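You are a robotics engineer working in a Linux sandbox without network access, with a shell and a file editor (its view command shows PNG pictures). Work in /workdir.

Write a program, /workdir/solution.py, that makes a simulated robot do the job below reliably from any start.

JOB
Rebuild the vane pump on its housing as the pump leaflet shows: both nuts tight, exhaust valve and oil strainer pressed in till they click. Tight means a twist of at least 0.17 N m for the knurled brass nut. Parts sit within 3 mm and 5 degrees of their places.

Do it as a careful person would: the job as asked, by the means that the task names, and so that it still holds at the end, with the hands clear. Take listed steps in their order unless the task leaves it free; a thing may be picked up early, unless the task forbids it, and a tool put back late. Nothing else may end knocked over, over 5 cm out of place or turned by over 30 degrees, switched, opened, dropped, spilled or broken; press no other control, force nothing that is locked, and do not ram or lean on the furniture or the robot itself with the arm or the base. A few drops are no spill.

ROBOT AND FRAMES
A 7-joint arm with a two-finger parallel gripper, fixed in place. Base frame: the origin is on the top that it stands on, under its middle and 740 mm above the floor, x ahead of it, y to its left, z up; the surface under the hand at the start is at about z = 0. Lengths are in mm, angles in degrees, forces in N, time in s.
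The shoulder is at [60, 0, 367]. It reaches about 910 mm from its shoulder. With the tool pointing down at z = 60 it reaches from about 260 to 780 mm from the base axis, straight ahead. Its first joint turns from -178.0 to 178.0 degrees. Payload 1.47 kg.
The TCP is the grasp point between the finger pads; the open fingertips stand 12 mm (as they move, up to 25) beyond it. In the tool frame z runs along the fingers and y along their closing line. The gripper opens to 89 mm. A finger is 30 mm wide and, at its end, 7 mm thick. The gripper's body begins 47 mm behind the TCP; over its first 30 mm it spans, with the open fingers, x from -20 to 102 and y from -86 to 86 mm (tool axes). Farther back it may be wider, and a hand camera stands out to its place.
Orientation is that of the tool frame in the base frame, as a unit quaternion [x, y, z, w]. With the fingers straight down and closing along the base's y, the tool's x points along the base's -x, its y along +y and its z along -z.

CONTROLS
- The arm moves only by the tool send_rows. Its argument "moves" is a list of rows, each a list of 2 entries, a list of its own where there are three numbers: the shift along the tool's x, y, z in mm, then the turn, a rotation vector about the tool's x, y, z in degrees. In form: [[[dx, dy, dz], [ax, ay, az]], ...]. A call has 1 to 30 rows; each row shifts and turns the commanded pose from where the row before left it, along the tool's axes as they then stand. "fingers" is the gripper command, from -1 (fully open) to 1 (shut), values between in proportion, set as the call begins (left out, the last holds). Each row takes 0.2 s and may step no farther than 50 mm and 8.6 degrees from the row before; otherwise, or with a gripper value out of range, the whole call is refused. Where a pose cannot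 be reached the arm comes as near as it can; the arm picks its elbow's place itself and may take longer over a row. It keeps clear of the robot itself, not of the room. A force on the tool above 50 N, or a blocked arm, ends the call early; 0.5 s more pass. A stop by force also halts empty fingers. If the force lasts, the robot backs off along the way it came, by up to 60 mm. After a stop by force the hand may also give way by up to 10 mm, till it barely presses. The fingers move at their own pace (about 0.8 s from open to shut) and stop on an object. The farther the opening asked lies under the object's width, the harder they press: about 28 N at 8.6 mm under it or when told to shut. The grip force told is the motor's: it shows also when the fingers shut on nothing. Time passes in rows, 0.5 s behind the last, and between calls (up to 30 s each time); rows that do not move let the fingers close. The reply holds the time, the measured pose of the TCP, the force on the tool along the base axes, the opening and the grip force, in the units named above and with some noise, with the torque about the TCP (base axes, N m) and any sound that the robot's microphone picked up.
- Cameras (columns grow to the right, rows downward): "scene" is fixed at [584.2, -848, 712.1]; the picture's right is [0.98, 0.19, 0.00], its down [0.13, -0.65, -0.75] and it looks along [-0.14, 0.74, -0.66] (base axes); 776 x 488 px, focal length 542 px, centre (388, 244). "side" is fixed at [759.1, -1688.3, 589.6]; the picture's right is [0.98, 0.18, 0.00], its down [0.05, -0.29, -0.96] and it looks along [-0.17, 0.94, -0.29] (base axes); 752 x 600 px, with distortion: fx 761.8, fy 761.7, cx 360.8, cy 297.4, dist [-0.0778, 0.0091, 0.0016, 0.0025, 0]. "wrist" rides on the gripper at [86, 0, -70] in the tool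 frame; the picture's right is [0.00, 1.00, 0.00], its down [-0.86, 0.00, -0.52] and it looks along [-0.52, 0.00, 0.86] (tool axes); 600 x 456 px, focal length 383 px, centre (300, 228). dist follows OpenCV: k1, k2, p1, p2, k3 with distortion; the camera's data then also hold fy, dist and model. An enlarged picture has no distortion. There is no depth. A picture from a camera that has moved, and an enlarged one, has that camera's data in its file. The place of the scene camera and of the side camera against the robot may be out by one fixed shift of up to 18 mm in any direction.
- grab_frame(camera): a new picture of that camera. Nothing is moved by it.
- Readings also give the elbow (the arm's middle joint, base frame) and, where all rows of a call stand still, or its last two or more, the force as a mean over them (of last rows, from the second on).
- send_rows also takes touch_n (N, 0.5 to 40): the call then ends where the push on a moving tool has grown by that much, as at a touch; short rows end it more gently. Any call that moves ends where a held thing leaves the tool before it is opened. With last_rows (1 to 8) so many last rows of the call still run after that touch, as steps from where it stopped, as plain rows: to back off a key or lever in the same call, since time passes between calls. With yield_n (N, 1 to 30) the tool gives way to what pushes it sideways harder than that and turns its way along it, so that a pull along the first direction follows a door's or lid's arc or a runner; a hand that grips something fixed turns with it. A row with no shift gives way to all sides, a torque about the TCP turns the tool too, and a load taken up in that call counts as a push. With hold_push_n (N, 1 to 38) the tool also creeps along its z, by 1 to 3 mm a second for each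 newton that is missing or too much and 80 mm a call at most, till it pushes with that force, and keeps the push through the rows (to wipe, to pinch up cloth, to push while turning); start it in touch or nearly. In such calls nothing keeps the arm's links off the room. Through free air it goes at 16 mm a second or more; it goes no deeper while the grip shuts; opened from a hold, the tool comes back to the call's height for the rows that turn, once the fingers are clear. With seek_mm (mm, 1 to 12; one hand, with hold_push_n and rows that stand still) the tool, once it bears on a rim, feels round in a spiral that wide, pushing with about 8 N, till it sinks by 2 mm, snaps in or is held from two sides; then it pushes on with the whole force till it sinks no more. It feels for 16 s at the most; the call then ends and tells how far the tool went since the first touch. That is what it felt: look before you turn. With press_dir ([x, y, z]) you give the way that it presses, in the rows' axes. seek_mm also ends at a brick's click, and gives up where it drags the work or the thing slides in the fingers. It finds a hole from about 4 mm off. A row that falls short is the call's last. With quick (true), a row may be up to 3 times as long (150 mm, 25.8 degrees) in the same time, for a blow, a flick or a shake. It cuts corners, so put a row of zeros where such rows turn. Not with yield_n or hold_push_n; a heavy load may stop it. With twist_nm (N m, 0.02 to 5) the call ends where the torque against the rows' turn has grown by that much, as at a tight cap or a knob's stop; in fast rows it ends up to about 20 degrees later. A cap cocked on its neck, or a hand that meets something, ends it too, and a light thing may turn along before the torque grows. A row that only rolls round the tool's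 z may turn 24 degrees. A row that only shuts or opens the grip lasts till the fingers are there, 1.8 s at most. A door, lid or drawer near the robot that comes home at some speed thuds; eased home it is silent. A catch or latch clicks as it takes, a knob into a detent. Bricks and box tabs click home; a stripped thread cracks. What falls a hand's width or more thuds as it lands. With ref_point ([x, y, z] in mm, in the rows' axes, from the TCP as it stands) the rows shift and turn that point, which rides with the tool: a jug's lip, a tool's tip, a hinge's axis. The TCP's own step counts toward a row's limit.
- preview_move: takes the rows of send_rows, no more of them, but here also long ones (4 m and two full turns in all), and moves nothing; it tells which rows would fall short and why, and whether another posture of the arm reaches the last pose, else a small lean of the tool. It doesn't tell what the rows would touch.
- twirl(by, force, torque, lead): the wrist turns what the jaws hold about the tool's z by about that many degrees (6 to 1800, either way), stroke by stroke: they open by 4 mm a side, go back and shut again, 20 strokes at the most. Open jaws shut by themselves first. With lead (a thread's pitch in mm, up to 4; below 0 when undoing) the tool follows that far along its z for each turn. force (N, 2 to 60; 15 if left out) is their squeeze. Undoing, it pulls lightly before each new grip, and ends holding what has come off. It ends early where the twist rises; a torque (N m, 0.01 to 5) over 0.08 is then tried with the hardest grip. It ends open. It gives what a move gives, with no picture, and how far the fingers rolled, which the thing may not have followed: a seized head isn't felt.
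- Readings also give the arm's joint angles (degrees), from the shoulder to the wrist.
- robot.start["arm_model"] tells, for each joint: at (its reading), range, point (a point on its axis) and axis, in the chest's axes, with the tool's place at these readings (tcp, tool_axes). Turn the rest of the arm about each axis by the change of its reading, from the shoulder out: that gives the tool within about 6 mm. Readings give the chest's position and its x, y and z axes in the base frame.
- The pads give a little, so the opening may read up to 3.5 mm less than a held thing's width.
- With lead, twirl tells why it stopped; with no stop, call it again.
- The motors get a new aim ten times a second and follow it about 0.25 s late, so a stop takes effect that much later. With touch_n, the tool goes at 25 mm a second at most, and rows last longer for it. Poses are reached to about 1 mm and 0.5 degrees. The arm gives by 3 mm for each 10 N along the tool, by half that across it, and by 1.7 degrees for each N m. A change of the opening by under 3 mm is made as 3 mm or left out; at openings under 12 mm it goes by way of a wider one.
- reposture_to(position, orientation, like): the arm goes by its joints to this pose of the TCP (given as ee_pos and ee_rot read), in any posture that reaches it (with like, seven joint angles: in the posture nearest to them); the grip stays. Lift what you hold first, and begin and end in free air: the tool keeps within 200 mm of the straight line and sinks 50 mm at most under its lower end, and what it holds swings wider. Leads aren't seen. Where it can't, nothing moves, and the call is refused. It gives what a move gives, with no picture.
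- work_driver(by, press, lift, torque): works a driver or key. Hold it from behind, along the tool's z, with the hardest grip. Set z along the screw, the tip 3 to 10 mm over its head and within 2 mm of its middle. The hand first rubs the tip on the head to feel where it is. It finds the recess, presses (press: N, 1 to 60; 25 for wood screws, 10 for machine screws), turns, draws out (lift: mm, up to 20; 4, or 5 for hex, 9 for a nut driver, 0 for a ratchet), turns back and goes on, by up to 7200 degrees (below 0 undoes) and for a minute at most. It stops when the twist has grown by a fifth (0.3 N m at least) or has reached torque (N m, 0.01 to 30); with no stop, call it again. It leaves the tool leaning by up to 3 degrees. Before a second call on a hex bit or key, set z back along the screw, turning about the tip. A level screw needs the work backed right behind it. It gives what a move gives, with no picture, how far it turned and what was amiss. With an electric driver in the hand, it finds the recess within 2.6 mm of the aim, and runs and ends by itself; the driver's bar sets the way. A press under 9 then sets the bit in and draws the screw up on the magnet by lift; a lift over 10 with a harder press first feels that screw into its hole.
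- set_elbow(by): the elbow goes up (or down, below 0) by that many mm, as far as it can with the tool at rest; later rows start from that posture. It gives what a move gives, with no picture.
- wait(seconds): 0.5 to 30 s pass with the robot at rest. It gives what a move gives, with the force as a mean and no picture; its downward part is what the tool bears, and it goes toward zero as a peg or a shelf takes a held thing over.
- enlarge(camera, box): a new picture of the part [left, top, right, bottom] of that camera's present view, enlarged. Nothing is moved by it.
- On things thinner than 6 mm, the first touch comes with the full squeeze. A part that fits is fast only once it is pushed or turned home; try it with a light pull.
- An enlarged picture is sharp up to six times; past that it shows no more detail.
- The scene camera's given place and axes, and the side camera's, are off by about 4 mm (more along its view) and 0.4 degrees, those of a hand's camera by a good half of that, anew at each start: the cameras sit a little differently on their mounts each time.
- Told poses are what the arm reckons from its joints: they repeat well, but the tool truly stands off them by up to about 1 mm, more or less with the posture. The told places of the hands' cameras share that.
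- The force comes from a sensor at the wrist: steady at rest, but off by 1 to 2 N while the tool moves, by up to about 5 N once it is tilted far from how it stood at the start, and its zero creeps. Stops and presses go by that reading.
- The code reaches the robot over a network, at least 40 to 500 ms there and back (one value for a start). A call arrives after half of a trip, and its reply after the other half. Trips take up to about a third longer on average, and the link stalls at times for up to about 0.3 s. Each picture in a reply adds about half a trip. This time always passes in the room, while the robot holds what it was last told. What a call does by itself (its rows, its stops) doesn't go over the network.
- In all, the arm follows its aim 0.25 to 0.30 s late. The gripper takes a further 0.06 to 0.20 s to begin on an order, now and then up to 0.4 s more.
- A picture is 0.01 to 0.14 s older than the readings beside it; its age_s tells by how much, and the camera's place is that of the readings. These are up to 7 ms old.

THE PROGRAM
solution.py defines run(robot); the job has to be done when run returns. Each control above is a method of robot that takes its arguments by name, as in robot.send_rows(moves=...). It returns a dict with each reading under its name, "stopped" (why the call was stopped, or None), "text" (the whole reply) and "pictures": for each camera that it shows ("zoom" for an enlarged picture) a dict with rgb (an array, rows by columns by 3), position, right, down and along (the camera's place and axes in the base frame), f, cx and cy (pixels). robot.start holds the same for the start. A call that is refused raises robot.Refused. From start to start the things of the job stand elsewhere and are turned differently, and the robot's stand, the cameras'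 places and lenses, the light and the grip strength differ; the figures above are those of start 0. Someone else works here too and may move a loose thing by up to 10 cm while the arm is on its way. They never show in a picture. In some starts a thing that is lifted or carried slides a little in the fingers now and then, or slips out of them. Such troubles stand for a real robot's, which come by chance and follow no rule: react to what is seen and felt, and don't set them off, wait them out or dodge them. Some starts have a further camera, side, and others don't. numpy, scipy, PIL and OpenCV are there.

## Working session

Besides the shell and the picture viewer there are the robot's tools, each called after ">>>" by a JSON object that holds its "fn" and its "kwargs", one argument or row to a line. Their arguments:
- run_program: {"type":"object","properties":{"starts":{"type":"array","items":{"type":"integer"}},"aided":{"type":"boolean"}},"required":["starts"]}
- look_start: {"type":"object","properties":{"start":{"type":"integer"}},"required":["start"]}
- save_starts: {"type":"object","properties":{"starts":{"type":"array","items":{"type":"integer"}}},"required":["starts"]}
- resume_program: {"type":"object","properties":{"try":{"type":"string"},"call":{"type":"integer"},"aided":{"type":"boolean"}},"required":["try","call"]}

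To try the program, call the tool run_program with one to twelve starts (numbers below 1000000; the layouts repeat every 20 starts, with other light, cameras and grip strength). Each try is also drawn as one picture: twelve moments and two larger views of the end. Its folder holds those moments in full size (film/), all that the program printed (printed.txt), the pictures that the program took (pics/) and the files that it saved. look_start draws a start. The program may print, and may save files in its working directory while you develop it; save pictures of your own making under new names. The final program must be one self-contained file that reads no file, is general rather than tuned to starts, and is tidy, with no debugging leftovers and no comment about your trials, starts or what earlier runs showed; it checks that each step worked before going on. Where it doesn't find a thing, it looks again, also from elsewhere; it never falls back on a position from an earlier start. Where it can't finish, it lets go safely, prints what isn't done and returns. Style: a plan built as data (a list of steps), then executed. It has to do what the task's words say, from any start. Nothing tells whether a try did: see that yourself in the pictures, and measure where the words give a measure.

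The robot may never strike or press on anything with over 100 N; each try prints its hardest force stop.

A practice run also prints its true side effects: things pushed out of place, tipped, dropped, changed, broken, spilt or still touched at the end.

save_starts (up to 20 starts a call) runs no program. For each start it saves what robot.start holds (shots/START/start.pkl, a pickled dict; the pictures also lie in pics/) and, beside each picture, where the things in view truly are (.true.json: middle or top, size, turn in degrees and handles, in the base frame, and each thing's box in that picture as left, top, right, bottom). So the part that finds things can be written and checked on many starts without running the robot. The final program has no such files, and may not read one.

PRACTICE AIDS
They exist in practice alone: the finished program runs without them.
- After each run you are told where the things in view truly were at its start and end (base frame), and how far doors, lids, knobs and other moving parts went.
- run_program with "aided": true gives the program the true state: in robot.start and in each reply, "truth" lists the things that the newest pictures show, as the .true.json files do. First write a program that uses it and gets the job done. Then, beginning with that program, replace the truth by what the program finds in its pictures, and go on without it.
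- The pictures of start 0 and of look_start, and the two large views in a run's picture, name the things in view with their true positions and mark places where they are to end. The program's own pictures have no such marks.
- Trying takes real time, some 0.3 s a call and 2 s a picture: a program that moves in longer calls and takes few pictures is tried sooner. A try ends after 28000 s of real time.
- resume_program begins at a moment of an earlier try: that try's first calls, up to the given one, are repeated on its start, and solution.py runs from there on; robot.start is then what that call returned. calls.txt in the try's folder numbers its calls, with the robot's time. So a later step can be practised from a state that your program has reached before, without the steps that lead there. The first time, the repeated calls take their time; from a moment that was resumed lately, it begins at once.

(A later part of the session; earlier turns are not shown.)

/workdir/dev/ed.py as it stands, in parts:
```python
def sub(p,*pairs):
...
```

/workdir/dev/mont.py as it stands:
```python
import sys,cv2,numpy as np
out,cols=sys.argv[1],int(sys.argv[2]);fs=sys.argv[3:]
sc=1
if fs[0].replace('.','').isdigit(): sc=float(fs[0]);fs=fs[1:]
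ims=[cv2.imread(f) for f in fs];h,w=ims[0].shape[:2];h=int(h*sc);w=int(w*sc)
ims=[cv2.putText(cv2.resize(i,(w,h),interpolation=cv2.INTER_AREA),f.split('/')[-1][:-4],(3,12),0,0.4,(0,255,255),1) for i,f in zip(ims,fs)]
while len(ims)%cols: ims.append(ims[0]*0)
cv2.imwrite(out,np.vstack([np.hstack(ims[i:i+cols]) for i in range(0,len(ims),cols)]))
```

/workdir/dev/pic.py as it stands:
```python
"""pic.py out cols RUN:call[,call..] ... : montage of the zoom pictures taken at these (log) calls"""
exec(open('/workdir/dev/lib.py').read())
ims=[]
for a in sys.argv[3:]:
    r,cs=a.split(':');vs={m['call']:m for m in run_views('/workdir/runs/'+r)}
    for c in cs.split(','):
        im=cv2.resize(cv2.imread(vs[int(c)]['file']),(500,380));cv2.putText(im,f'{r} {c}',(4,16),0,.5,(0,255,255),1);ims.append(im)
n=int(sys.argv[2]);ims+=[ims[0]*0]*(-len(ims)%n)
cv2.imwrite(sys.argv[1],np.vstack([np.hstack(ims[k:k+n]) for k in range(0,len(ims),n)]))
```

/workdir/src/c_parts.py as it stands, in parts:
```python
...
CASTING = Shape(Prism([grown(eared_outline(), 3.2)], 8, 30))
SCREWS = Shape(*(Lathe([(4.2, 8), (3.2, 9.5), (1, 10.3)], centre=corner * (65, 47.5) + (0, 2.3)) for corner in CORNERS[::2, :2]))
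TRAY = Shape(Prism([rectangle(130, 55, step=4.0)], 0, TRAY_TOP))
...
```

```bash
cd /workdir && cat src/g_world.py
```

```text
# ---------------------------------------------------------------- finding the parts

BELIEVABLE = 0.55
FARTHEST = 880.0


class Missing(Exception):
    """A thing is nowhere on the bench."""


class Part:
    """view is the picture in which it was last seen; sure, whether two pictures agree on how it lies."""

    def __init__(self, kind, frame, quality=1.0, view=None, sure=False):
        self.kind, self.frame, self.quality, self.view, self.sure = kind, frame, quality, view, sure

    @property
    def rank(self):
        return self.quality + self.sure

    @property
    def middle(self):
        return carry(self.frame, self.kind.shape.middle)

    @property
    def skin(self):
        return carry(self.frame, self.kind.shape.skin)

    @property
    def floor(self):
        return self.skin[:, 2].min()

    @property
    def rest(self):
        return self.kind.rest_of(self.frame)[0]

    @property
    def tilt(self):
        """The angle by which it is off its nearest rest, as when it leans on something."""
        return self.kind.rest_of(self.frame)[1]

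    def lies_like(self, other, tolerance=3.0):
        if other.kind is not self.kind or np.linalg.norm(other.middle - self.middle) > tolerance:
            return False
        if self.kind.round:
            return angle_between(self.frame[:3, 2], other.frame[:3, 2]) < 15
        return any(np.linalg.norm(change_between(self.frame @ twin, other.frame)[3:]) < 15 for twin in self.kind.twins)


def best_of(parts):
    return max(parts, key=lambda part: part.rank, default=None)


class Bench:
    """What is known to stand on the bench."""
    CELL = 6.0

    def __init__(self, shoulder):
        self.stand = stand_clouds(shoulder)
        self.pump = self.tray = self.leaflet = self.fence = None
        self.loose, self.fitted, self.posts = [], [], []
        self.cells = at_height(grid(shoulder[:2] - 900, shoulder[:2] + 900, self.CELL), 0.0)

    def leaflet_points(self):
        face = np.vstack([grid(6 - LEAFLET_HALF, LEAFLET_HALF - 6, 12.0).reshape(-1, 2), rectangle(*LEAFLET_HALF, step=5.0)])
        foot = rectangle(LEAFLET_HALF[0], LEAFLET_FOOT / 2, (0, LEAFLET_FOOT / 2), 6.0)
        return carry(self.leaflet, np.vstack([carry(LEAFLET_SLOPE, at_height(face, 0.0)), at_height(foot, 2.0)]))

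    def obstacles(self, but=None):
        posts = self.posts + [carry(self.tray, holder.skin) for holder in HOLDERS]
        groups = list(zip(self.stand, (3, 3, 8, 8)))
        groups += [(post, 0) for post in posts if not but or np.linalg.norm((post.mean(0) - but.skin.mean(0))[:2]) > 8]
        groups += [(carry(self.pump, shape.skin), 0) for shape in (HOUSING, CASTING, SHAFT, SCREWS)]
        groups += [(part.skin, 0) for part in self.loose + self.fitted if part is not but]
        return Obstacles(groups + [(carry(self.tray, TRAY.skin), 0), (self.leaflet_points(), 3)], self.fence)

    def stack_top(self):
        layers = [part for part in self.fitted if part.kind in lookalikes(PLATE)]
        return max((carry(part.frame, part.kind.face)[2] for part in layers), default=HOUSING.solids[0].high)

    def screen(self):
        """All that is big enough to hide a loose part."""
        clouds = [column(BASE.loops[0], 0, BASE.high)]
        for margin, top in ((3, CASTING.solids[0].high), (0, self.stack_top())):
            ears = np.vstack([arc(stud, 8.85 + margin)[::3] for stud in STUDS])
            clouds += [column(loop, 0, top) for loop in (ears, arc(BODY_CENTRE, BODY_RADIUS + margin)[::6])]
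        return Screen([*(carry(self.pump, points) for points in clouds), self.stand[0], self.leaflet_points(),
                       carry(self.tray, column(TRAY.solids[0].loops[0], 0, TRAY_TOP))])

    def assembly(self):
        """The pump as far as it is built: base, studs, shaft and the uppermost layer."""
        body, base, *posts = HOUSING.solids
        top = self.stack_top()
        uppermost = [Placed(solid, inverse(self.pump) @ part.frame) for part in self.fitted
                     if part.skin[:, 2].max() > top - 2 and (part.kind.flat or part.kind.round) for solid in part.kind.shape.solids]
        if top > body.high:
            body = Prism([eared_outline()], body.low, top - 1)
            body.sharp_edges = join_edges([])
        return Shape(body, base, *posts, *uppermost)

    def floor_at(self, points):
        """Height of the bench, the tray, the housing's base or the pump under each point."""
        floors = np.zeros(np.shape(points)[:-1])
        slabs = [(BASE, self.pump), (TRAY.solids[0], self.tray), (HOUSING.solids[0], self.pump)]
        slabs += [(part.kind.shape.solids[0], part.frame) for part in self.fitted if part.kind.flat]
        for slab, frame in slabs:
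            local = carry(inverse(frame), points)
            over = slab.inside(at_height(local[..., :2], slab.high - 1))
            floors = np.maximum(floors, over * (slab.high + frame[2, 3]))
        return floors

    def props_up(self, part):
        """Whether a part stands off the floor as if it lay or leant on something."""
        lift = part.floor - self.floor_at(part.skin[::7]).min()
        return lift > -2.5 and (lift > 3 or np.radians(part.tilt) * part.kind.shape.radius > 1.5)

    def cells_in(self, view, border=3):
        seen = view.holds(view.project(self.cells), border)
        seen[seen] = view.shows(self.cells[seen] + EZ * TRAY_TOP)
        return seen

    def bare_cells(self, view):
        """The cells in which a view shows the bare bench."""
        bare = self.cells_in(view)
        bare[bare] = view.sample(cv2.medianBlur(np.uint8(view.tinted(BENCH)), 3), self.cells[bare])
        return bare

    def distances(self, point):
        return np.linalg.norm(self.cells[..., :2] - point[:2], axis=2)

    def forget(self, part):
        self.loose = [other for other in self.loose if other is not part]

    def add(self, part):
        """Notes a loose part, unless a fitted one or one that was seen better is in its place."""
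        def overlaps(other):
            return np.linalg.norm(other.middle - part.middle) < 0.9 * min(other.kind.shape.radius, part.kind.shape.radius)
        rivals = [other for other in self.loose if overlaps(other)]
        if not any(map(overlaps, self.fitted)) and all(other.rank < part.rank for other in rivals):
            self.loose = [other for other in self.loose if other not in rivals] + [part]


def likeness(view, kind, frame):
    """How well a picture bears out a part in this pose, from 0 to 1."""
    points = carry(frame, kind.shape.skin[::5])
    shown = min(1.0, view.holds(view.project(points)).mean() + 0.25 * kind.flat, view.shows(points).mean() + 0.25)
    return agreement(view, kind.shape, frame) * min(1.0, 0.4 + 1.5 * colour_share(view, kind.shape, kind.tint, frame)) * shown ** 2


def settle(view, kind, frame):
    """Fits a part that lies still near a pose."""
    doubt = 0.0
    if kind.flat:
        free = fit([view], kind.shape, frame, (5, 5, 8, 0, 0, 4))
        top, rise = carry(free, kind.face), free[2, 3] - frame[2, 3]
        frame, doubt = shifted(free, view.ground(view.project(top), top[2] - rise) - top), (rise / 14) ** 2
    frame = fit([view], kind.shape, frame, (3, 3, 0.05, 0, 0, 6))
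    return Part(kind, frame, max(0.0, likeness(view, kind, frame) - doubt), view)


def cross_check(part, view):
    """The part as its own view and another one show it together."""
    kind = part.kind
    frames = [part.frame] + best_matches(view, kind.shape, [part.frame], 3)
    other = best_of(settle(view, kind, frame) for frame in frames)
    quality = np.sqrt(part.quality * other.quality) - (np.linalg.norm(other.middle - part.middle) / 9) ** 2
    between = nudged(part.frame, change_between(part.frame, other.frame) / 2)
    return Part(kind, fit([view, part.view], kind.shape, between, (1, 1, 0.05, 0, 0, 3)), quality, view, True)


def leant(view, part):
    """Fits a part that may lean on something, with its lowest point on the same floor."""
    kind, parts = part.kind, []
    for way in [np.zeros(3), *level_ways(range(0, 360, 90))]:
        frame = kind.grounded(turn(14 * way) @ part.frame[:3, :3], part.middle, part.floor)
        for reach in (0.12 * kind.shape.radius + 1, 1.5):
            middle = carry(frame, kind.shape.middle) if reach == 1.5 else part.middle
            height = carry(kind.grounded(frame[:3, :3], middle, part.floor), kind.shape.middle)[2]
            frame = kind.grounded(frame[:3, :3], view.ground(view.project(middle), height), part.floor)
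            frame = fit([view], kind.shape, frame, (4, 4, 1, 8, 8, 6), reach)
        parts.append(Part(kind, frame, likeness(view, kind, frame) - 0.1, view))
    return best_of(parts)


def triangulated(part, other):
    """A part that leans or lies on something, from its readings in two views."""
    kind, views, parts = part.kind, [other.view, part.view], []
    rays = np.column_stack([seen.middle - seen.view.eye for seen in (part, other)])
    lengths = np.linalg.lstsq(rays * (1, -1), other.view.eye - part.view.eye, rcond=None)[0]
    middle = (part.view.eye + other.view.eye + rays @ lengths) / 2
    for seen in (part, other):
        frame = shifted(seen.frame, middle - seen.middle)
        for reach in (4, 2, 1):
            frame = fit(views, kind.shape, frame, (2, 2, 2, 8, 8, 8), reach)
        quality = np.sqrt(np.prod([likeness(view, kind, frame) for view in views])) - 0.1
        parts.append(Part(kind, frame, quality, other.view, True))
    return best_of(parts)


def spot(view, kind, bench, anyhow=False):
    """Parts of a kind that a view may show; with anyhow, also those that have fallen and lie oddly."""
    marks = []
    if kind.circles:
        centres = circle_centres(view, kind.circles, kind.face[2] + kind.perch * (1 - anyhow / 2))
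        marks += [(centre, kind.face, [0]) for centre in centres]
    if anyhow or not kind.circles:
        rests = range(bool(kind.circles), len(kind.rests))
        marks += [(centre, kind.shape.middle, rests) for centre in blob_centres(view, kind.tint, kind.shape.radius)]
    for centre, mark, rests in marks:
        floors = set(bench.floor_at(centre + at_height(rectangle(8, 8, step=20), 0.0)).round())
        if kind.perch:
            perched = kind.flat or TRAY_TOP in floors
            floors = ({kind.perch} if perched else set()) | (floors if anyhow else set())
        parts = []
        for floor, rest in product(floors, rests):
            frames = [kind.resting(rest, centre, floor, yaw) for yaw in kind.yaws(rest)]
            frames = [shifted(frame, view.ground(view.project(centre), carry(frame, mark)[2]) - carry(frame, mark))
                      for frame in frames]
            if mark is not kind.face or colour_share(view, kind.shape, kind.tint, frames[0]) > 0.2:
                frames = best_matches(view, kind.shape, frames, 2 if mark is kind.face else 8, 1 if kind.flat else 3)
                parts += [settle(view, kind, frame) for frame in frames]
        yield from parts
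        parts.sort(key=lambda part: -part.quality)
        if anyhow and parts and 0.12 < parts[0].quality < 0.7:
            yield from (part for part in (leant(view, level) for level in parts[:2]) if part.tilt > 3)


def sift(view, parts):
    """The believable ones of these parts; of those that overlap in the view, the best."""
    kept = []
    for part in sorted(parts, key=lambda part: -part.rank - 0.2 * part.kind.flat):
        taken = [view.project(np.vstack([other.skin, other.middle])) for other in kept]
        gaps = [np.linalg.norm(pixels - view.project(part.middle), axis=1).min() for pixels in taken]
        if part.quality > BELIEVABLE and min(gaps, default=np.inf) > 5 * view.scale(part.middle):
            kept.append(part)
    return kept


class Eyes:
    """Takes pictures, and moves the hand's camera to where it can."""

    def __init__(self, robot, arm, bench):
        self.robot, self.arm, self.bench = robot, arm, bench
        self.wrist, self.scene = (Camera(robot.start["pictures"][name]) for name in ("wrist", "scene"))

    def overview(self):
        return View(self.robot.grab_frame(camera="scene")["pictures"]["scene"], self.scene)

    def snap(self, point, radius):
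        """An enlarged picture from the hand's camera of all within radius of a point."""
        lens = self.robot.start["pictures"]["wrist"]
        size = np.array(lens["rgb"].shape[1::-1])
        local = carry(inverse(self.arm.tool @ CAMERA), point)
        centre = local[:2] / local[2] * lens["f"] + (lens["cx"], lens["cy"])
        half = size / 2 * np.clip(radius / local[2] * lens["f"] / (size[1] / 2), 1 / 6, 1)
        centre = centre.clip(half, size - half)
        box = np.rint([*(centre - half), *(centre + half)]).astype(int).tolist()
        picture = self.robot.enlarge(camera="wrist", box=box)["pictures"]["zoom"]
        view = View(picture, self.wrist)
        view.screens.append((hand_at(self.arm.opening), view.tool))
        self.arm.agree_with(view.tool)
        return view

    def viewpoints(self, point, distance, sides, slant):
        """Tool poses that show a point from a distance, best first; sides are the bearings to look along."""
        kinematics, screen, options = self.arm.kinematics, self.bench.screen(), []
        around = point + CORNERS * (7, 7, 1.5) + EZ * TRAY_TOP * (point[2] < 1)
        for way, angle in product(range(0, 360, 20), range(8, 60, 10)):
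            frame = tool_pose((0, 0, 0), way + 180, np.cross(-EZ, at_height(polar(angle - 19, way), 0.0)))
            eye = point - distance * np.array([*polar(np.sin(np.radians(angle)), way), -np.cos(np.radians(angle))])
            frame = shifted(frame, eye - (frame @ CAMERA)[:3, 3])
            roll = wrap(kinematics.azimuth(frame) - way - 180)
            astray = max(0.0, np.linalg.norm((frame - self.bench.pump)[:2, 3]) - 300)
            if abs(roll) < 160 and astray < 300 and kinematics.within_reach(frame):
                cost = 4 * abs(angle - slant) + astray + 0.3 * abs(roll - self.arm.joints[6])
                cost += 3 * min((abs(wrap(way - side)) for side in sides), default=0) + 500 * screen.hides(around, eye).mean()
                options.append((cost, frame))
        return [frame for _, frame in sorted(options, key=lambda option: option[0])]

    def look(self, point, radius, distance, sides=(), slant=28.0):
        obstacles, hand = self.bench.obstacles(), hand_at(self.arm.opening)
        roomy = (frame for frame in self.viewpoints(point, distance, sides, slant) if obstacles.hand_room(hand, frame) > 20)
        for frame in islice(roomy, 16):
            try:
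                self.arm.travel(frame, obstacles)
            except NoWay:
                continue
            return self.snap(point, radius)
        raise NoWay("there is no place to look from")

    def screened(self, view):
        view.screens.append((self.bench.screen(), np.eye(4)))
        return view


class Finder:
    """Looks for the things of the job and keeps the bench's lists up to date; fallen are the kinds that may lie anyhow."""

    def __init__(self, eyes, kinds):
        self.eyes, self.arm, self.bench, self.kinds = eyes, eyes.arm, eyes.bench, kinds
        self.promise, self.fallen = None, set()

    def find_fixtures(self):
        """Finds housing, tray, leaflet and bench."""
        bench, view = self.bench, self.eyes.overview()
        base, score = find_base(view, view.ground(view.size / 2), 500)
        bench.pump = base
        bench.tray, tray_score = find_tray(view, base[:3, 3], 400)
        bench.leaflet, leaflet_score = find_leaflet(view, base[:3, 3], 420)
        note('fixtures', score, tray_score, leaflet_score)
        if min(score, tray_score, leaflet_score) < 0.35:
            raise Trouble("housing, tray and leaflet are not all to be seen")
        self.outline_bench(view)
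        self.measure_housing()
        error = (carry(bench.pump, (*BASE.loops[0].mean(0), 0)) - base[:3, 3]) * (1, 1, 0)
        bench.tray, bench.leaflet = shifted(bench.tray, error), shifted(bench.leaflet, error)
        self.eyes.scene.error[:3] += error @ view.told[:3, :3]
        self.outline_bench(view)
        corners = carry(bench.leaflet, [EX * side * (LEAFLET_HALF[0] - 50) for side in (-1, 1)])
        bench.tray = self.measure_fixture(TRAY, bench.tray, [bench.tray[:3, 3]])
        bench.leaflet = self.measure_fixture(LEAFLET, bench.leaflet, sorted(corners, key=np.linalg.norm))

    def measure_fixture(self, shape, frame, points):
        """Improves the pose of tray or leaflet by a look at one of these points; printed lines are left out."""
        for point in points:
            with suppress(NoWay):
                view = self.eyes.look(point, 160, 430)
                view.tone = cv2.morphologyEx(view.tone, cv2.MORPH_CLOSE, np.ones((7, 7)))
                better = fit([view], shape, frame, (6, 6, 0, 0, 0, 2), 12)
                note('fixture', change_between(frame, better), agreement(view, shape, better))
                if agreement(view, shape, better) > 0.5:
                    return better
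        return frame

    def outline_bench(self, view):
        """Finds the edges of the bench top, and how promising each place on it is in a search for parts."""
        bench = self.bench
        bare = ndimage.binary_opening(bench.bare_cells(view), iterations=2)
        patches, _ = ndimage.label(bare)
        square = max((bench.pump @ pose(yaw=yaw) for yaw in range(0, 360, 90)), key=lambda frame: frame[:3, 1] @ bench.leaflet[:3, 1])
        bench.fence = Fence(bench.cells[patches == np.bincount(patches[bare]).argmax()], square)
        x, y, _ = np.moveaxis(carry(inverse(bench.leaflet), bench.cells), -1, 0)
        reach = bench.distances(self.arm.kinematics.shoulder)
        free = (reach > 115) & (reach < FARTHEST) & ~((abs(x) < LEAFLET_HALF[0]) & (y > 0))
        free &= (bench.fence.room(bench.cells) > 0) & (bench.distances(bench.pump[:3, 3]) > 45)
        self.promise = free * np.where(ndimage.binary_erosion(bare, iterations=3), 0.15, 1.0)

    def measure_housing(self):
        """Fits the housing from four sides, which also tells how the hand's camera sits on its mount."""
        bench, eyes = self.bench, self.eyes
        views = [eyes.look(carry(bench.pump, EZ * 40), 120, 380)]
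        frames = [bench.pump @ pose(yaw=yaw + half) for yaw in range(-9, 10, 3) for half in (0, 180)]
        frames = [fit(views, HOUSING, frame, (5, 5, 5, 0, 0, 3), 4) for frame in best_matches(views[0], HOUSING, frames, 40)]
        bench.pump = max(frames, key=lambda frame: agreement(views[0], HOUSING, frame))
        if agreement(views[0], HOUSING, bench.pump) < 0.5:
            raise Trouble("the housing is not where it seemed to be")
        sides = self.arm.kinematics.azimuth(bench.pump) + 180 + np.copysign(1, self.arm.joints[6]) * np.array([-140, -50, 50, 140])
        for side, distance, slant in zip(sides, (210, 260, 210, 260), (18, 38, 38, 18)):
            views.insert(0, eyes.look(carry(bench.pump, EZ * 55), 70, distance, [side], slant))
        for reach in (12, 3):
            on_bench = shifted(bench.pump, -EZ * bench.pump[2, 3])
            bench.pump = fit(views, HOUSING, on_bench, (5, 5, 0, 0, 0, 2), reach, (3, 3, 4, 0.4, 0.4, 0.4))
        note('housing', eyes.wrist.error, bench.pump[:3, 3], turn_vector(bench.pump), np.array([agreement(w, HOUSING, bench.pump) for w in views]))
        if np.median([agreement(view, HOUSING, bench.pump) for view in views]) < 0.5:
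            raise Trouble("the views of the housing do not agree")
        note('shaft', max(range(-90, 90, 5), key=lambda y: sum(agreement(view, SHAFT, bench.pump @ pose(yaw=y)) for view in views[:4])))

    def spot_all(self, view, kinds, anyhow=True):
        return [part for kind in kinds for part in spot(view, kind, self.bench, anyhow)]

    def note_parts(self, view, parts):
        bench = self.bench
        for part in sift(view, parts):
            in_pump = part.kind.flat and np.linalg.norm((part.frame - bench.pump)[:2, 3]) < 45
            in_reach = np.linalg.norm((part.middle - self.arm.kinematics.shoulder)[:2]) < FARTHEST
            if in_reach and not in_pump and bench.fence.room(part.middle) > 0:
                bench.add(part)
                note('  saw', part.kind.name, part.middle, part.rest, part.tilt, part.rank)

    def sweep(self, centre, distance=450.0, slant=28.0):
        """Views that between them cover the bench, beginning round a point."""
        bench = self.bench
        wanted = self.promise * np.exp(-bench.distances(centre) / 130)
        for _ in range(45):
            if not wanted.any():
                return
            point = bench.cells.reshape(-1, 3)[ndimage.gaussian_filter(wanted, 0.15 * distance / bench.CELL).argmax()]
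            nearest = bench.cells[wanted > 0][bench.distances(point)[wanted > 0].argmin()]
            wanted[bench.distances(nearest) < 35] = 0
            try:
                view = self.eyes.screened(self.eyes.look(point, 0.38 * distance, distance, slant=slant))
            except NoWay:
                wanted[bench.distances(point) < 80] = 0
                continue
            wanted[bench.cells_in(view, 42)] = 0
            yield view

    def survey(self):
        """Looks over the bench till every part of the job has been seen."""
        for view in islice(self.sweep(self.bench.pump[:3, 3]), 16):
            self.note_parts(view, self.spot_all(view, dict.fromkeys(self.kinds), anyhow=False))
            if not Counter(self.kinds) - Counter(part.kind for part in self.bench.loose if part.quality > 0.7):
                return

    def align_tray(self):
        """Turns the tray's frame so that its holders are under the parts that stand on it."""
        bench = self.bench

        def held(tray):
            holders = carry(tray, [holder.middle for holder in HOLDERS])
            return sum(np.linalg.norm((holders - part.middle)[:, :2], axis=1).min() < 8 for part in bench.loose)

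        bench.tray = max(bench.tray, bench.tray @ pose(yaw=180), key=held)

    def take_stock(self):
        """Finds the fixtures and the parts; if that fails, tries again with the arm swung to either side."""
        arm, start = self.arm, self.arm.aim
        for aside in (0, 20, -20):
            if aside:
                arm.move(shifted(arm.aim, EZ * (start - arm.aim)[2, 3]))
                arm.move(pose(yaw=aside) @ start, 120)
            with suppress(Trouble):
                self.find_fixtures()
                self.survey()
                return self.align_tray()
        raise Missing("housing, tray and leaflet are not all to be seen")

    def close_look(self, kind, point, sides=()):
        radius = kind.shape.radius + 35
        return self.eyes.screened(self.eyes.look(point, radius, 200 + 1.5 * radius, sides))

    def look_again(self, kind, point):
        view = self.close_look(kind, point)
        self.note_parts(view, self.spot_all(view, lookalikes(kind)))

    def verify(self, part, lead):
        """Looks at a part from another side. The best reading of both views is sure if it has that lead on all others."""
        self.bench.forget(part)
        with suppress(NoWay):
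            sides = bearing(part.middle - part.view.eye) + np.array([-120, -70, 70, 120])
            view = self.close_look(part.kind, part.middle, sides)
            parts = self.spot_all(view, lookalikes(part.kind))
            rivals = [other for other in parts if other.quality > 0.4 and np.linalg.norm(other.middle - part.middle) < 25]
            readings = [cross_check(part, view)] + [cross_check(other, part.view) for other in rivals]
            if best_of(readings).quality < 0.7 or best_of(readings).tilt > 3:
                free = [triangulated(part, other) for other in sorted(rivals, key=lambda other: -other.quality)[:4]
                        if other.kind is part.kind]
                readings = [other for other in readings if other.tilt < 3 or not free]
                readings += [other for other in free if self.bench.props_up(other) or not readings]
            best = best_of(readings)
            best.sure = all(other.lies_like(best) or other.quality <= best.quality - lead for other in readings)
            note('  verify', best.kind.name, best.middle, best.rest, best.tilt, best.quality, best.sure)
            self.note_parts(view, parts + [best])

    def known(self, kind, least=0.0):
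        return best_of(part for part in self.bench.loose if part.kind is kind and part.rank > least)

    def search(self, kind, near):
        """Searches outward from a point, from two heights, till a part of this kind is seen for sure."""
        for distance, slant in ((400, 28), (330, 8)):
            for view in self.sweep(near, distance, slant):
                self.note_parts(view, self.spot_all(view, lookalikes(kind)))
                if part := self.verified(kind):
                    return part
        raise Missing(f"no {kind.name} is to be seen")

    def verified(self, kind):
        """The best known part of a kind, looked at again unless it is plain how it lies."""
        for lead in (0.1, 0.1, 0.07, 0.04, 0.02, 0, 0):
            part = self.known(kind)
            if part is None or part.sure:
                return part
            in_the_open = np.linalg.norm((part.frame - self.bench.pump)[:2, 3]) > 110
            if kind.circles and part.quality > 0.8 and in_the_open and not part.rest and part.tilt < 1 and kind not in self.fallen:
                return part
            self.verify(part, lead)
        return None

    def find(self, kind, near):
        """A loose part of this kind, seen well enough to plan a grasp."""
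        return self.verified(kind) or self.search(kind, near)
```

```bash
cd /workdir && cat dev/ed.py dev/resume.sh dev/hooks.py dev/t_case.py && python3 - <<'E'
exec(open('/workdir/dev/ed.py').read())
sub('c_parts.py',("corner * (66, 48.5) + (0, 2.3)","corner * (65, 47.5) + (0, 2.3)"))
E
grep -h -o "stopped in row [0-9]*: [^|]*" runs/016_start5[23]/rcalls.txt | sed 's/row [0-9]*/row N/' | cut -c1-420 | sort | uniq -c | sort -rn | head -5
```

```text
def sub(p,*pairs):
    p='/workdir/src/'+p;s=open(p).read()
    for a,b in pairs:
        if isinstance(a,tuple):
            i=s.index(a[0]);j=s.index(a[1],i) if a[1] else len(s);s=s[:i]+b+s[j:]
        else:
            assert s.count(a)==1,(p,a,s.count(a));s=s.replace(a,b)
    open(p,'w').write(s)
#!/bin/bash
# dev/resume.sh RUN CALL : builds a solution.py that goes on from the state saved at that call
cat > /tmp/resume.py <<E
_S['resume']=1
def _run(robot):
    d='/workdir/runs/$1/';st=_pickle.load(open(d+'states.pkl','rb'))[$2];now=robot.start
    robot.start=_pickle.load(open(d+'start.pkl','rb'));_pickle.dump(robot.start,open('start.pkl','wb'));_S['n']=$2
    plan=make_plan();f=Fitter(robot,[s.kind for s in plan]);K={s.kind.name:s.kind for s in plan};b=f.bench
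    f.arm.bias=st['bias'];f.arm.pictures=4;f.arm.take_in(robot.wait(seconds=.5))
    f.eyes.wrist.error,f.eyes.scene.error=st['error'],st['serror'];b.pump,b.tray,b.leaflet=st['pump'],st['tray'],st['leaflet'];f.finder.promise=np.float64(st['promise'])
    b.fence=Fence(np.eye(3));vars(b.fence).update(st['fence']);b.posts=st['posts']
    import glob,json
    fs=dict(zip([m['call'] for m in _pickle.load(open(d+'views.pkl','rb'))],sorted(glob.glob(d+'pics/*_zoom.png'),key=lambda f:int(f.split('/')[-1].split('_')[0]))))
    def vw(c):
        p=json.load(open(fs[c][:-4]+'.json'));p['rgb']=cv2.imread(fs[c])[:,:,::-1].copy();return View(p,f.eyes.wrist)
    b.loose=[Part(K[n],x,q,vw(c),su) for n,x,q,c,su in st['loose']];b.fitted=[Part(K[n],x,q) for n,x,q in st['fitted']]
    execute(f,plan[len(b.fitted):${3:-99}])
E
python3 /workdir/dev/build.py /tmp/resume.py

# ======== DEV HOOKS
import time as _time, pickle as _pickle, traceback as _tb
np.set_printoptions(precision=2,suppress=True,linewidth=220)
_log=open('log.txt','w');_calls=open('rcalls.txt','w');_S=dict(n=0,t0=_time.time(),t=0,views=[])
def note(*a):
    if a and isinstance(a[-1],Fitter):
        f=a[-1];b=f.bench;a=a[:-1]
        _S.setdefault('states',{})[_S['n']]=dict(aim=f.arm.aim,error=f.eyes.wrist.error.copy(),serror=f.eyes.scene.error.copy(),wb=f.eyes.wrist.bench,sb=f.eyes.scene.bench,pump=b.pump,tray=b.tray,leaflet=b.leaflet,fence=vars(b.fence),posts=b.posts,bias=f.arm.bias,promise=np.float16(f.finder.promise),
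            loose=[(p.kind.name,p.frame,p.quality,getattr(p.view,'call',None),p.sure) for p in b.loose],fitted=[(p.kind.name,p.frame,p.quality) for p in b.fitted])
        _pickle.dump(_S['states'],open('states.pkl','wb'))
    print(f"[{_S['n']} {_S['t']:.0f}s]",*[round(float(x),2) if isinstance(x,(float,np.floating)) else x for x in a],file=_log,flush=True)
class _Spy:
    def __init__(s,r): s._r=r;s.start=r.start;s.Refused=r.Refused
    def __getattr__(s,name):
        def call(**k):
            _S['n']+=1
            kk={a:b for a,b in k.items() if a!='moves'}
            if 'moves' in k: kk['rows']=len(k['moves']);kk['sum']=np.sum(k['moves'],0).round(1).ravel().tolist()
            try: r=getattr(s._r,name)(**k)
            except s._r.Refused as e:
                print(_S['n'],name,kk,'REFUSED',e,file=_calls,flush=True);note('REFUSED',name,e);raise
            _S['t']=r.get('time_s',_S['t'])
            if r.get('truth'): _S['truth']=r['truth']
            skip=('stops so far','hardest press','taken','time_s','ee_','wrist_force','moment','opening','grasp_force','joint','elbow','chest','mean force')
            extra=[l for l in r['text'].split('\n') if not l.startswith(skip) and 'cx and cy' not in l]
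            extra=' | '.join(extra).replace("the force on the tool changed by as much as was asked; the commanded pose now lies on the row's line, as far along as the tool got",'TOUCH')
            print(_S['n'],name,kk,*[r[x] for x in('ee_pos','wrist_force','moment','opening','grasp_force','joint angles') if x in r],extra,file=_calls,flush=True)
            if extra and not extra.endswith('TOUCH') and not (name=='preview_move' and 'would fall' not in extra): note('  >',name,extra[:260])
            return r
        return call
_snap=Eyes.snap
def _snap2(self,point,radius):
    v=_snap(self,point,radius);v.call=_S['n'];_S['views'].append(dict(call=_S['n'],tool=self.arm.tool,opening=self.arm.opening,point=point,radius=radius,error=self.wrist.error.copy(),bench=self.wrist.bench,told=v.told,f=v.focal,c=v.centre,
        pump=self.bench.pump,tray=self.bench.tray,leaflet=self.bench.leaflet,loose=[(p.kind.name,p.frame) for p in self.bench.loose],fitted=[(p.kind.name,p.frame) for p in self.bench.fitted]))
    _pickle.dump(_S['views'],open('views.pkl','wb'));return v
Eyes.snap=_snap2
_run=run
def run(robot):
    if 'arm_model' in robot.start and not _S.get('resume'): _pickle.dump(robot.start,open('start.pkl','wb'))
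    try: _run(_Spy(robot))
    except BaseException as e: note(_tb.format_exc());print("CRASH",repr(e)[:150])
    finally: note('real',round(_time.time()-_S['t0']),'cpu',round(_time.process_time()),'pics',len(_S['views']))
"""replay real failure states: t_case.py '[(run,call,kindname,near_xy)]'"""
import sys
args=sys.argv[1:];sys.argv=['x']
exec(open('/workdir/dev/t_plan.py').read().split("if __name__")[0])
class RunRob(Rob):
    def __init__(s,d): s.start=pickle.load(open(d+'/start.pkl','rb'))
def real(run,call):
    d='/workdir/runs/'+run;plan=make_plan();f=Fitter(RunRob(d),[s.kind for s in plan]);b=f.bench
    m=[m for m in run_views(d) if m['call']<=call][-1];c=bench_of(m);S=pickle.load(open(d+'/states.pkl','rb'));st=S[max([k for k in S if k<=call] or [min(S)])]
    b.pump,b.tray,b.leaflet,b.loose,b.fitted,b.posts=st['pump'],st['tray'],st['leaflet'],c.loose,c.fitted,st['posts']
    if call==0 or not b.loose: b.loose=[Part(KINDS[x[0]],x[1]) for x in st['loose']]
    f.eyes.scene.error=st['serror'];f.finder.outline_bench(f.eyes.overview());return f,plan
CASES=[('016_start46',306,'short rotor',(80,190)),('016_start47',530,'exhaust valve',(468,-697)),('016_start57',273,'green vane',(284,-453)),('016_start58',546,'green vane',(376,-152)),('016_start58',512,'green vane',(362,-144)),('016_start57',284,'green vane',(237,-498))]
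if __name__=='__main__':
  for i in eval(args[0]):
    run,call,name,xy=CASES[i];K=KINDS[name]
    for c in range(call,call+30):
        if not any(m['call']==c and any(n==name and np.linalg.norm(x[:2,3]-xy)<25 for n,x in m['loose']) for m in run_views('/workdir/runs/'+run)): continue
        f,plan=real(run,c);break
    part=min((p for p in f.bench.loose if p.kind is K),key=lambda p:np.linalg.norm(p.middle[:2]-xy));t=time.time()
    print(run,name,part.middle,part.rest,round(part.tilt),simulate(f,plan[len(f.bench.fitted)],part),f'{time.time()-t:.0f}s',flush=True)
     18 stopped in row N: TOUCH
      3 stopped in row N: it sank and bears again, or is held from two sides; the commanded pose is now the measured one
```

```bash
cd /workdir && cat dev/t_plan.py dev/lib.py; for r in 52 53 40 43; do echo "== $r"; awk '/===== shaft seal/{f=1} /===== tall rotor/{f=0} f' runs/016_start$r/log.txt | grep -v saw | cut -c1-170 | head -32; done
```

```text
"""offline: can each part of each saved layout be grasped? usage: t_plan.py 'range(20)' [seed]"""
exec(open('/workdir/dev/lib.py').read())
def note(*a): pass
NAMES={'orange shaft seal':SEAL,'tall slotted rotor':TALL_ROTOR,'tall stator ring':TALL_RING,'tall brown vane':BROWN_VANE,'short slotted rotor':SHORT_ROTOR,'short stator ring':SHORT_RING,'short green vane':GREEN_VANE,'flat middle plate':PLATE,'black end cover':COVER,'small steel washer':WASHER,'knurled brass nut':NUT,'red exhaust valve':VALVE}
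class Rob:
    def __init__(s,i): s.start=pickle.load(open(f'/workdir/shots/{i}/start.pkl','rb'))
    def grab_frame(s,camera): return s.start
def setup(i):
    r=Rob(i);plan=make_plan();f=Fitter(r,[s.kind for s in plan]);b=f.bench;v=f.eyes.overview()
    import os
    if not os.path.exists(f'/tmp/fix{i}.pkl'):
        B,_=find_base(v,v.ground(v.size/2),500);T,_=find_tray(v,B[:3,3],400);L,_=find_leaflet(v,B[:3,3],420)
        if (L-B)[:3,3]@B[:3,1]<0: B=B@pose(yaw=180)
        pickle.dump((B,T,L),open(f'/tmp/fix{i}.pkl','wb'))
    B,T,L=pickle.load(open(f'/tmp/fix{i}.pkl','rb'));things=[]
    for g in _g.glob(f'/workdir/shots/{i}/pics/*.true.json'):
        for t in json.load(open(g))['things']:
            if t['name'] in NAMES and not any(t['centre']==u['centre'] for u in things): things.append(t)
    if (T-B)[:3,3]@T[:3,0]<0: T=T@pose(yaw=180)
    e=(np.array([t for t in things if 'seal' in t['name']][0]['centre'])-carry(T,(-94,-30,0)))*(1,1,0)
    b.pump,b.tray,b.leaflet=shifted(B@pose((0,-2.3,0)),e),shifted(T,e),shifted(L,e);f.eyes.scene.error[:3]+=e@v.told[:3,:3]
    f.finder.outline_bench(v)
    for t in things:
        k=NAMES[t['name']];rest=0 if t['tilt']<20 else (2 if k is VALVE else 1)
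        b.loose.append(Part(k,k.resting(rest,t['centre'],max(0,t['foot_top_z'][0]),t['yaw'])))
    return f,plan
def tilt(T): return round(np.linalg.norm(split(T)[0]))
def simulate(f,step,part):
    b=f.bench;out=[]
    for n in range(5):
        P=f.planner_for(part,step);g=P.fitting_grasps()
        if g: out.append(f'fit({tilt(g[0].tool_for(part.frame))},{tilt(g[0].tool_for(g[0].goal))},x{carry(g[0].hold,g[0].grip.point)[0]:.0f})');break
        g=P.staging_grasps(list(islice(f.hand.free_spots(part),6)))
        if not g:
            t=time.time();g=list(islice(P.shoves(),1))
            if not g: out.append('FAIL');break
            out.append(f'shove({tilt(g[0].tool_for(part.frame))},w{g[0].opening},{(g[0].goal-part.frame)[:2,3].round()},{time.time()-t:.0f}s)');part.frame=g[0].goal;continue
        out.append(f'stage{part.kind.rest_of(g[0].goal)[0]}({tilt(g[0].tool_for(part.frame))},{tilt(g[0].tool_for(g[0].goal))},w{g[0].grip.width:.0f})');part.frame=part.kind.grounded(g[0].goal[:3,:3],carry(g[0].goal,part.kind.shape.middle),0.)
    else: out.append('LOOP')
    return out
if __name__=='__main__':
  for i in eval(sys.argv[1]):
    f,plan=setup(i);b=f.bench;t=time.time();o=[]
    if len(sys.argv)>2:
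        rng=np.random.default_rng(i+100*int(sys.argv[2]))
        for p in b.loose:
            if p.kind not in(SEAL,WASHER,BROWN_VANE): p.frame=p.kind.grounded(turn(EZ*rng.uniform(0,360))@p.frame[:3,:3],p.middle,p.floor)
    for step in plan:
        part=f.finder.known(step.kind)
        if step.kind is STRAINER and f.finder.known(VALVE):
            v=f.finder.known(VALVE);b.loose.remove(v);part=Part(STRAINER,STRAINER.resting(1,v.middle,0,37*i));b.loose.append(part)
        if part is not None:
            r=round(np.linalg.norm(part.middle[:2]-(60,0)));res=simulate(f,step,part);b.loose.remove(part)
            if step.kind is STRAINER: b.loose.append(v)
            if not(len(res)==1 and res[0].startswith(('fit(0,0','fit(8,8'))): o.append(f"{step.kind.name}@{r}:{'>'.join(res)}")
        b.fitted.append(Part(step.kind,b.pump@pose(step.seat)))
    print(i,f'{time.time()-t:.0f}s',*o,sep=' | ',flush=True)
import glob as _g, pickle, json, time, sys
for _f in sorted(_g.glob('/workdir/src/[a-z]_*.py')): exec(compile(open(_f).read(),_f,'exec'))
def load(name):
    p=json.load(open(name+'.json'));p={k:(np.array(v) if isinstance(v,list) else v) for k,v in p.items()};p['rgb']=cv2.imread(name+'.png')[:,:,::-1].copy();return p
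def dots(im,uv,c=(0,255,255),r=14):
    for u in uv:
        if abs(u).max()<5000: cv2.circle(im,tuple(np.int32(u*16)),r,c,-1,cv2.LINE_AA,4)
np.set_printoptions(precision=2,suppress=True,linewidth=200)
KINDS={k.name:k for k in list(globals().values()) if isinstance(k,Kind)}
class _Cam: pass
def run_views(d):
    """-> list of (meta, View) of a dev run"""
    vs=pickle.load(open(d+'/views.pkl','rb'));fs=sorted(_g.glob(d+'/pics/*_zoom.png'),key=lambda f:int(f.split('/')[-1].split('_')[0]));out=[]
    for m,f in zip(vs,fs): m['file']=f;out.append(m)
    return out
def view_of(m,error=None):
    c=_Cam();c.error=(m['error'] if error is None else error).copy();c.bench=m['bench']
    v=View(load(m['file'][:-4]),c);v.screens.append((Hand(m['opening']),v.tool));return v
def bench_of(m):
    b=Bench(np.array([60.,0,367]));b.pump,b.tray,b.leaflet=m['pump'],m['tray'],m['leaflet']
    b.loose=[Part(KINDS[n],f) for n,f in m['loose']];b.fitted=[Part(KINDS[n],f) for n,f in m['fitted']];return b
def note(*a): print(*[round(float(x),2) if isinstance(x,(float,np.floating)) else x for x in a])
def draw(v,items,k=1):
    im=cv2.resize(v.rgb[:,:,::-1],None,fx=k,fy=k,interpolation=cv2.INTER_CUBIC)
    for sh,f in items: dots(im,(v.outline(sh,f)[1]+.5)*k-.5,(255,0,255),10)
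    return im
== 52
[62 158s] ===== shaft seal
[62 158s] fetch False
[65 172s] grasp shaft seal 24.9 [ 0.    0.   17.09] pick 0.0 0.0 place 0.0 14.99
[66 172s] hover [596.51  16.04  22.86] [-1.34  0.6   0.01] 0.98
[69 179s] gripped 24.0 24.2 [0.4 0.4 0.5] err [0.48 0.46 0.18]
[73 185s] held [ 0.03  0.05 -0.05] [ 0.   -0.01  0.  ] 0.95
[73 185s] pump [0.13 0.31 0.  ] 0.02 0.88
[75 191s]   lower [ 0.11  0.1  46.08] [0.1 0.  0.3] True
[76 192s]     worm [-0.1  0.   0. ] [ 0.02  0.   -1.  ] [-0.6 -0.3  3.2]
[77 194s]     worm [0. 0. 0.] [-0.11 -0.07 -1.76] [-1.7 -0.6  5.8]
[78 195s]     worm [0.2 0.1 0. ] [-0.48 -0.2  -2.  ] [-1.6 -0.5  5.8]
[79 196s]     worm [0.1 0.1 0. ] [-0.84 -0.31 -2.24] [ 0.4 -0.8  4.3]
[80 198s]     worm [0.2 0.1 0. ] [-0.75 -0.48 -2.78] [-0.8 -0.9  7.2]
[81 199s]     worm [0.2 0.1 0. ] [-0.92 -0.68 -2.74] [-0.8 -0.9  7.1]
[82 200s]     worm [0.2 0.1 0. ] [-1.1  -0.88 -2.72] [-0.7 -0.9  7. ]
[83 201s]     worm [0.1 0.1 0. ] [-1.25 -1.08 -2.72] [0.2 0.4 6.2]
[83 201s]   remedy worm 56.58 [0.2 0.4 6.2]
[85 203s] held [ 0.15  0.02 -0.2 ] [ 0.   -0.02  0.  ] 0.98
[85 203s]   remedy measure_hold 56.62 [-0.1  0.2 -0.3]
[87 206s]     worm [0.1 0.  0. ] [-0.11  0.   -1.  ] [-1.2 -0.4  2.5]
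[88 207s]     worm [0.3 0.  0. ] [-0.37 -0.09 -1.9 ] [-2.4 -0.9  5.4]
[89 208s]     worm [ 0.4  0.  -0.1] [-0.9  -0.29 -2.22] [-1.2  0.4  4.3]
[90 210s]     worm [ 0.4  0.  -0.1] [-1.17 -0.2  -2.76] [-0.9 -1.   6.7]
[91 211s]     worm [ 0.4  0.1 -0.1] [-1.36 -0.42 -2.82] [-1.  -0.9  6.7]
[92 212s]     worm [ 0.4  0.1 -0.1] [-1.58 -0.62 -2.88] [-0.8 -0.7  6.4]
[93 214s]     worm [ 0.4  0.1 -0.1] [-1.76 -0.77 -3.  ] [0.4 0.4 5.5]
[94 215s]     worm [ 0.4  0.  -0.1] [-1.67 -0.68 -3.3 ] [0.3 0.2 5.6]
[94 215s]   remedy worm 56.72 [0.3 0.2 5.6]
[96 221s]   > send_rows the tool went since the first touch: [0.2, -1.2, -0.1] | stopped in row 3: it sank and bears again, or is held from two sides; the commanded pose 
[96 221s]   remedy seek 56.52 [0.  0.6 0.4]
[98 224s]     worm [0. 0. 0.] [ 0.04  0.   -1.  ] [-1.  -0.6  2.5]
[99 225s]     worm [ 0.1  0.  -0.1] [-0.18 -0.13 -1.9 ] [-1.8 -0.9  5.5]
== 53
[49 103s] ===== shaft seal
[49 103s] fetch False
[52 116s] grasp shaft seal 24.9 [ 0.    0.   17.09] pick 0.0 -45.0 place 0.0 -15.1
[53 116s] hover [ 414.88 -324.37   22.86] [ 0.67 -0.9   0.01] 1.0
[56 121s] gripped 24.4 25.2 [-0.5  0.1  0. ] err [-0.17 -0.67  0.17]
[60 127s] held [-0.26 -0.03 -0.09] [-0. -0. -0.] 0.89
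[60 127s] pump [-0.16 -0.34  0.03] -0.01 0.89
[62 132s]   lower [ 0.2  -0.3  45.88] [0. 0. 0.] True
[63 133s]     worm [ 0.  -0.1  0. ] [ 0.  0. -1.] [-1.1 -0.1  2.8]
[64 134s]     worm [ 0.1 -0.1 -0.1] [-0.24 -0.02 -1.84] [-2.   0.3  5.5]
[65 135s]     worm [ 0.  -0.1  0. ] [-0.68  0.04 -2.14] [-0.4  0.6  4.6]
[66 136s]     worm [ 0.  -0.1  0. ] [-0.77  0.18 -2.62] [-0.2  0.3  4.4]
[67 137s]     worm [ 0.  -0.1  0. ] [-0.81  0.24 -3.14] [-1.4 -1.3  6.9]
[68 138s]     worm [ 0.1 -0.1 -0.1] [-1.12 -0.04 -3.16] [-1.3  0.9  7.3]
[69 139s]     worm [ 0.1 -0.1 -0.1] [-1.41  0.15 -3.1 ] [-1.4  0.7  7. ]
[70 140s]     worm [ 0.1 -0.1  0. ] [-1.72  0.31 -3.1 ] [ 0.6 -0.9  5.9]
[70 140s]   remedy worm 56.38 [ 0.6 -0.9  5.9]
[72 141s] held [ 0.12 -0.01 -0.19] [-0.   -0.02 -0.  ] 0.97
[72 141s]   remedy measure_hold 56.21 [-0.1 -0.2 -0.1]
[74 144s]     worm [0. 0. 0.] [ 0.09 -0.04 -1.  ] [-1.   0.   2.9]
[75 145s]     worm [0. 0. 0.] [-0.13 -0.04 -1.82] [-0.9  0.   2.7]
[76 146s]     worm [ 0.   0.  -0.2] [-0.33 -0.04 -2.68] [-0.1  0.5  4. ]
[77 147s]     worm [ 0.3 -0.1 -0.9] [-0.35  0.07 -3.28] [0.1 0.1 4.2]
[78 148s]     worm [ 0.3 -0.1 -0.9] [-0.33  0.09 -3.84] [0.2 0.3 4.3]
[79 148s]     worm [ 0.3  0.  -0.9] [-0.29  0.15 -4.38] [-1.3 -1.4  6.7]
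[80 150s]     worm [ 0.3 -0.1 -0.9] [-0.57 -0.15 -4.44] [-1.1  0.8  7.2]
[81 150s]     worm [ 0.3 -0.1 -0.9] [-0.81  0.02 -4.4 ] [-1.3  0.8  7. ]
[81 150s]   remedy worm 54.41 [-1.3  0.8  7. ]
[83 169s]   > send_rows the tool went since the first touch: [0.2, 0.8, -0.7]
[83 169s]   remedy seek 51.62 [3.4 0.7 2.3]
[85 171s]     worm [-0.2  0.   0. ] [ 0.53 -0.07 -1.  ] [3.1 0.2 0.6]
[86 172s]     worm [-0.2  0.   0. ] [ 1.21 -0.02 -2.  ] [0.5 0.5 4.2]
== 40
[61 129s] ===== shaft seal
[61 129s] fetch False
[64 140s] grasp shaft seal 24.9 [ 0.    0.   17.09] pick 0.0 -30.0 place 0.0 -15.09
[65 140s] hover [ 442.54 -196.21   22.86] [-0.14 -1.09  0.01] 0.98
[68 146s] gripped 24.4 24.0 [0.  0.  0.2] err [-0.14  0.01  0.01]
[72 151s] held [-0.06  0.05 -0.01] [-0. -0. -0.] 0.85
[72 151s]   slid? [ 0.03  0.05 -0.12] [ 0.  -0.2 -0. ] 0.86
[72 151s] pump [ 0.05 -0.52  0.4 ] 0.02 0.88
[75 162s]   lower [-0.22  0.34  0.55] [ 0.2 -0.1  0. ] False
[75 162s]   down 0.55 [-0.22  0.34  0.55] [ 0.2 -0.1  0. ]
[83 176s]     bear [ 0.1  0.1 -0.1] [ 0.01 -0.02 -2.5 ] [-1.4  0.6  6.9] 17.1
[84 177s]     bear [ 0.1 -0.1 -0.6] [-0.21 -0.   -5.  ] [-3.7  1.  15.5] 17.7
[85 179s]     bear [ 0.  -0.1 -2.3] [-0.7   0.17 -7.31] [-2.9  1.1 16.6] 17.7
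[86 180s]     bear [ 0.2  0.  -2.8] [-1.05  0.35 -9.38] [-4.1  0.  21.6] 18.0
[87 182s]     bear [ 0.  -0.1 -2.8] [ -1.64   0.35 -10.35] [-3.1  1.6 22.4] 17.7
[88 183s]     bear [ 0.1  0.  -2.8] [ -2.01   0.59 -11.14] [-3.7  0.3 25.8] 18.0
[88 183s] press 26 33.74 [-3.7  0.3 25.8]
[91 187s] pump [-0.12 -0.43  0.36] -0.0 0.87
[91 187s] sight 0 [-0.    0.29  0.03  0.    0.   -0.  ] 0.81 1.0
[91 187s] pump [-0.12 -0.43  0.35] 0.0 0.86
[91 187s] sight 5.2 [ 1.28  0.43 -0.01  0.    0.   -0.  ] 0.59 1.0
== 43
[72 160s] ===== shaft seal
[72 160s] fetch False
[75 176s] grasp shaft seal 24.9 [ 0.    0.   17.09] pick 0.0 -30.0 place 0.0 -15.1
[76 176s] hover [ 489.61 -234.81   22.84] [-1.05 -0.77 -0.  ] 0.99
[79 182s] gripped 24.8 23.1 [0.2 0.3 0.4] err [1.04 0.22 0.11]
[83 187s] held [-0.33  0.2   0.02] [ 0.    0.01 -0.  ] 0.82
[83 187s]   slid? [-0.18  0.2  -0.13] [ 0.    0.86 -0.01] 0.79
[83 187s] pump [ 0.18 -0.7   0.19] -0.06 0.88
[85 193s]   lower [ 0.81 -0.52 45.97] [ 0.   0.1 -0.1] True
[86 194s]     worm [0. 0. 0.] [ 0.    0.02 -1.  ] [-1.   0.4  2.7]
[87 195s]     worm [0. 0. 0.] [-0.22  0.11 -1.86] [-0.7  0.8  4.5]
[88 196s]     worm [0. 0. 0.] [-0.37  0.29 -2.36] [-0.5  0.9  4.4]
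[89 198s]     worm [ 0.  -0.1  0. ] [-0.48  0.48 -2.88] [-1.5 -1.1  6.7]
[90 199s]     worm [ 0.1 -0.1  0. ] [-0.81  0.24 -2.94] [-1.5 -0.8  6.4]
[91 200s]     worm [ 0.  -0.1  0. ] [-1.14  0.07 -3.06] [0.1 1.2 5.9]
[92 201s]     worm [ 0.  -0.2  0. ] [-1.12  0.33 -3.28] [0.1 1.2 5.9]
[93 202s]     worm [ 0.1 -0.1  0. ] [-1.1   0.59 -3.5 ] [-1.3 -0.7  6.4]
[93 202s]   remedy worm 56.47 [-1.3 -0.7  6.4]
[95 203s] held [-0.13  0.18  0.05] [ 0. -0. -0.] 1.0
[95 203s]   remedy measure_hold 56.33 [-0.3  0.4 -0.1]
[97 211s]   down -0.27 [-0.75 -0.32 -0.22] [-0.3  0.1 -0.2]
[105 226s]     bear [ 0.1  0.  -0.2] [-0.04  0.02 -2.5 ] [-1.8  0.6  4.7] 17.6
[106 227s]     bear [-0.2 -0.7 -3. ] [-0.3  0.1 -5. ] [-1.   0.1  5.9] 17.6
[107 229s]     bear [-0.2 -0.7 -3.2] [-0.32  0.46 -7.5 ] [-2.  -0.2  9.8] 17.6
[108 231s]     bear [ 1.1  0.3 -3.8] [ -0.46   0.78 -10.  ] [-1.9  0.8 14.5] 16.7
[109 232s]     bear [ 1.2  0.4 -3.9] [ -1.24   0.73 -12.5 ] [-3.5  1.  22.1] 16.7
[110 234s]     bear [ 1.1  0.3 -3.9] [ -2.26   0.65 -13.36] [-3.   1.1 24.2] 17.3
[110 234s] press 26 33.8 [-3.   1.1 24.2]
[113 238s] pump [-0.11 -0.76  0.15] -0.14 0.85
[113 238s] sight 0 [ 0.02 -0.02  0.01  0.    0.    0.  ] 1.0 1.0
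[113 238s] pump [-0.11 -0.76  0.17] -0.14 0.85
[113 238s] sight 5.2 [ 0.41 -0.04 -0.03  0.    0.    0.  ] 0.58 1.0
```

```bash
cd /workdir; ls -d runs/017*; tail -42 solution.py | cut -c1-200; for d in runs/017*; do cat $d/printed.txt | cut -c1-200 | head -30; tail -22 $d/log.txt | cut -c1-160; ls $d/pics | tail -8; done
```

```text
runs/017_start52
import numpy as np
def run(robot):
    z=[[0,0,0],[0,0,0]]
    def p(t,r): print(t,r['ee_pos'],r['wrist_force'],r['opening'],r['grasp_force'],r['stopped'])
    p('start',robot.start)
    robot.enlarge(camera='wrist',box=[184,227,415,402])
    for w in (11,5,0):
        p(w,robot.send_rows(moves=[z]*8,fingers=1-2*w/88.9))
    robot.enlarge(camera='wrist',box=[184,227,415,402])
    p('lift',robot.send_rows(moves=[[[0,0,-2],[0,0,0]]]*8+[z]*3))
    robot.enlarge(camera='wrist',box=[184,227,415,402])
start [461.9, -90.1, 25.5] [-1.1, -0.7, 3.9] 18.0 8.3 None
11 [462.0, -90.1, 25.5] [-0.9, -0.7, 4.1] 16.0 15.1 None
5 [462.2, -89.7, 25.5] [-0.8, -0.7, 4.1] 14.5 25.5 None
0 [462.2, -89.7, 25.5] [-0.9, -0.8, 4.0] 14.5 25.6 None
lift [462.0, -90.3, 39.4] [0.3, -0.3, 0.2] 14.5 25.7 None
175_zoom.json
175_zoom.png
180_zoom.json
180_zoom.png
182_zoom.json
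182_zoom.pngtail: cannot open 'runs/017_start52/log.txt' for reading: No such file or directory
```

```bash
cd /workdir && python3 dev/pic.py v/a.png 2 016_start52:73,85 >/dev/null; python3 dev/mont.py v/b.png 2 runs/017_start52/pics/175_zoom.png runs/017_start52/pics/182_zoom.png; python3 -c "
import cv2,numpy as np
a=cv2.imread('v/a.png');b=cv2.imread('v/b.png');b=cv2.resize(b,(a.shape[1],int(b.shape[0]*a.shape[1]/b.shape[1])));cv2.imwrite('v/m.png',np.vstack([a,b]))"
```

```text
(no output)
```

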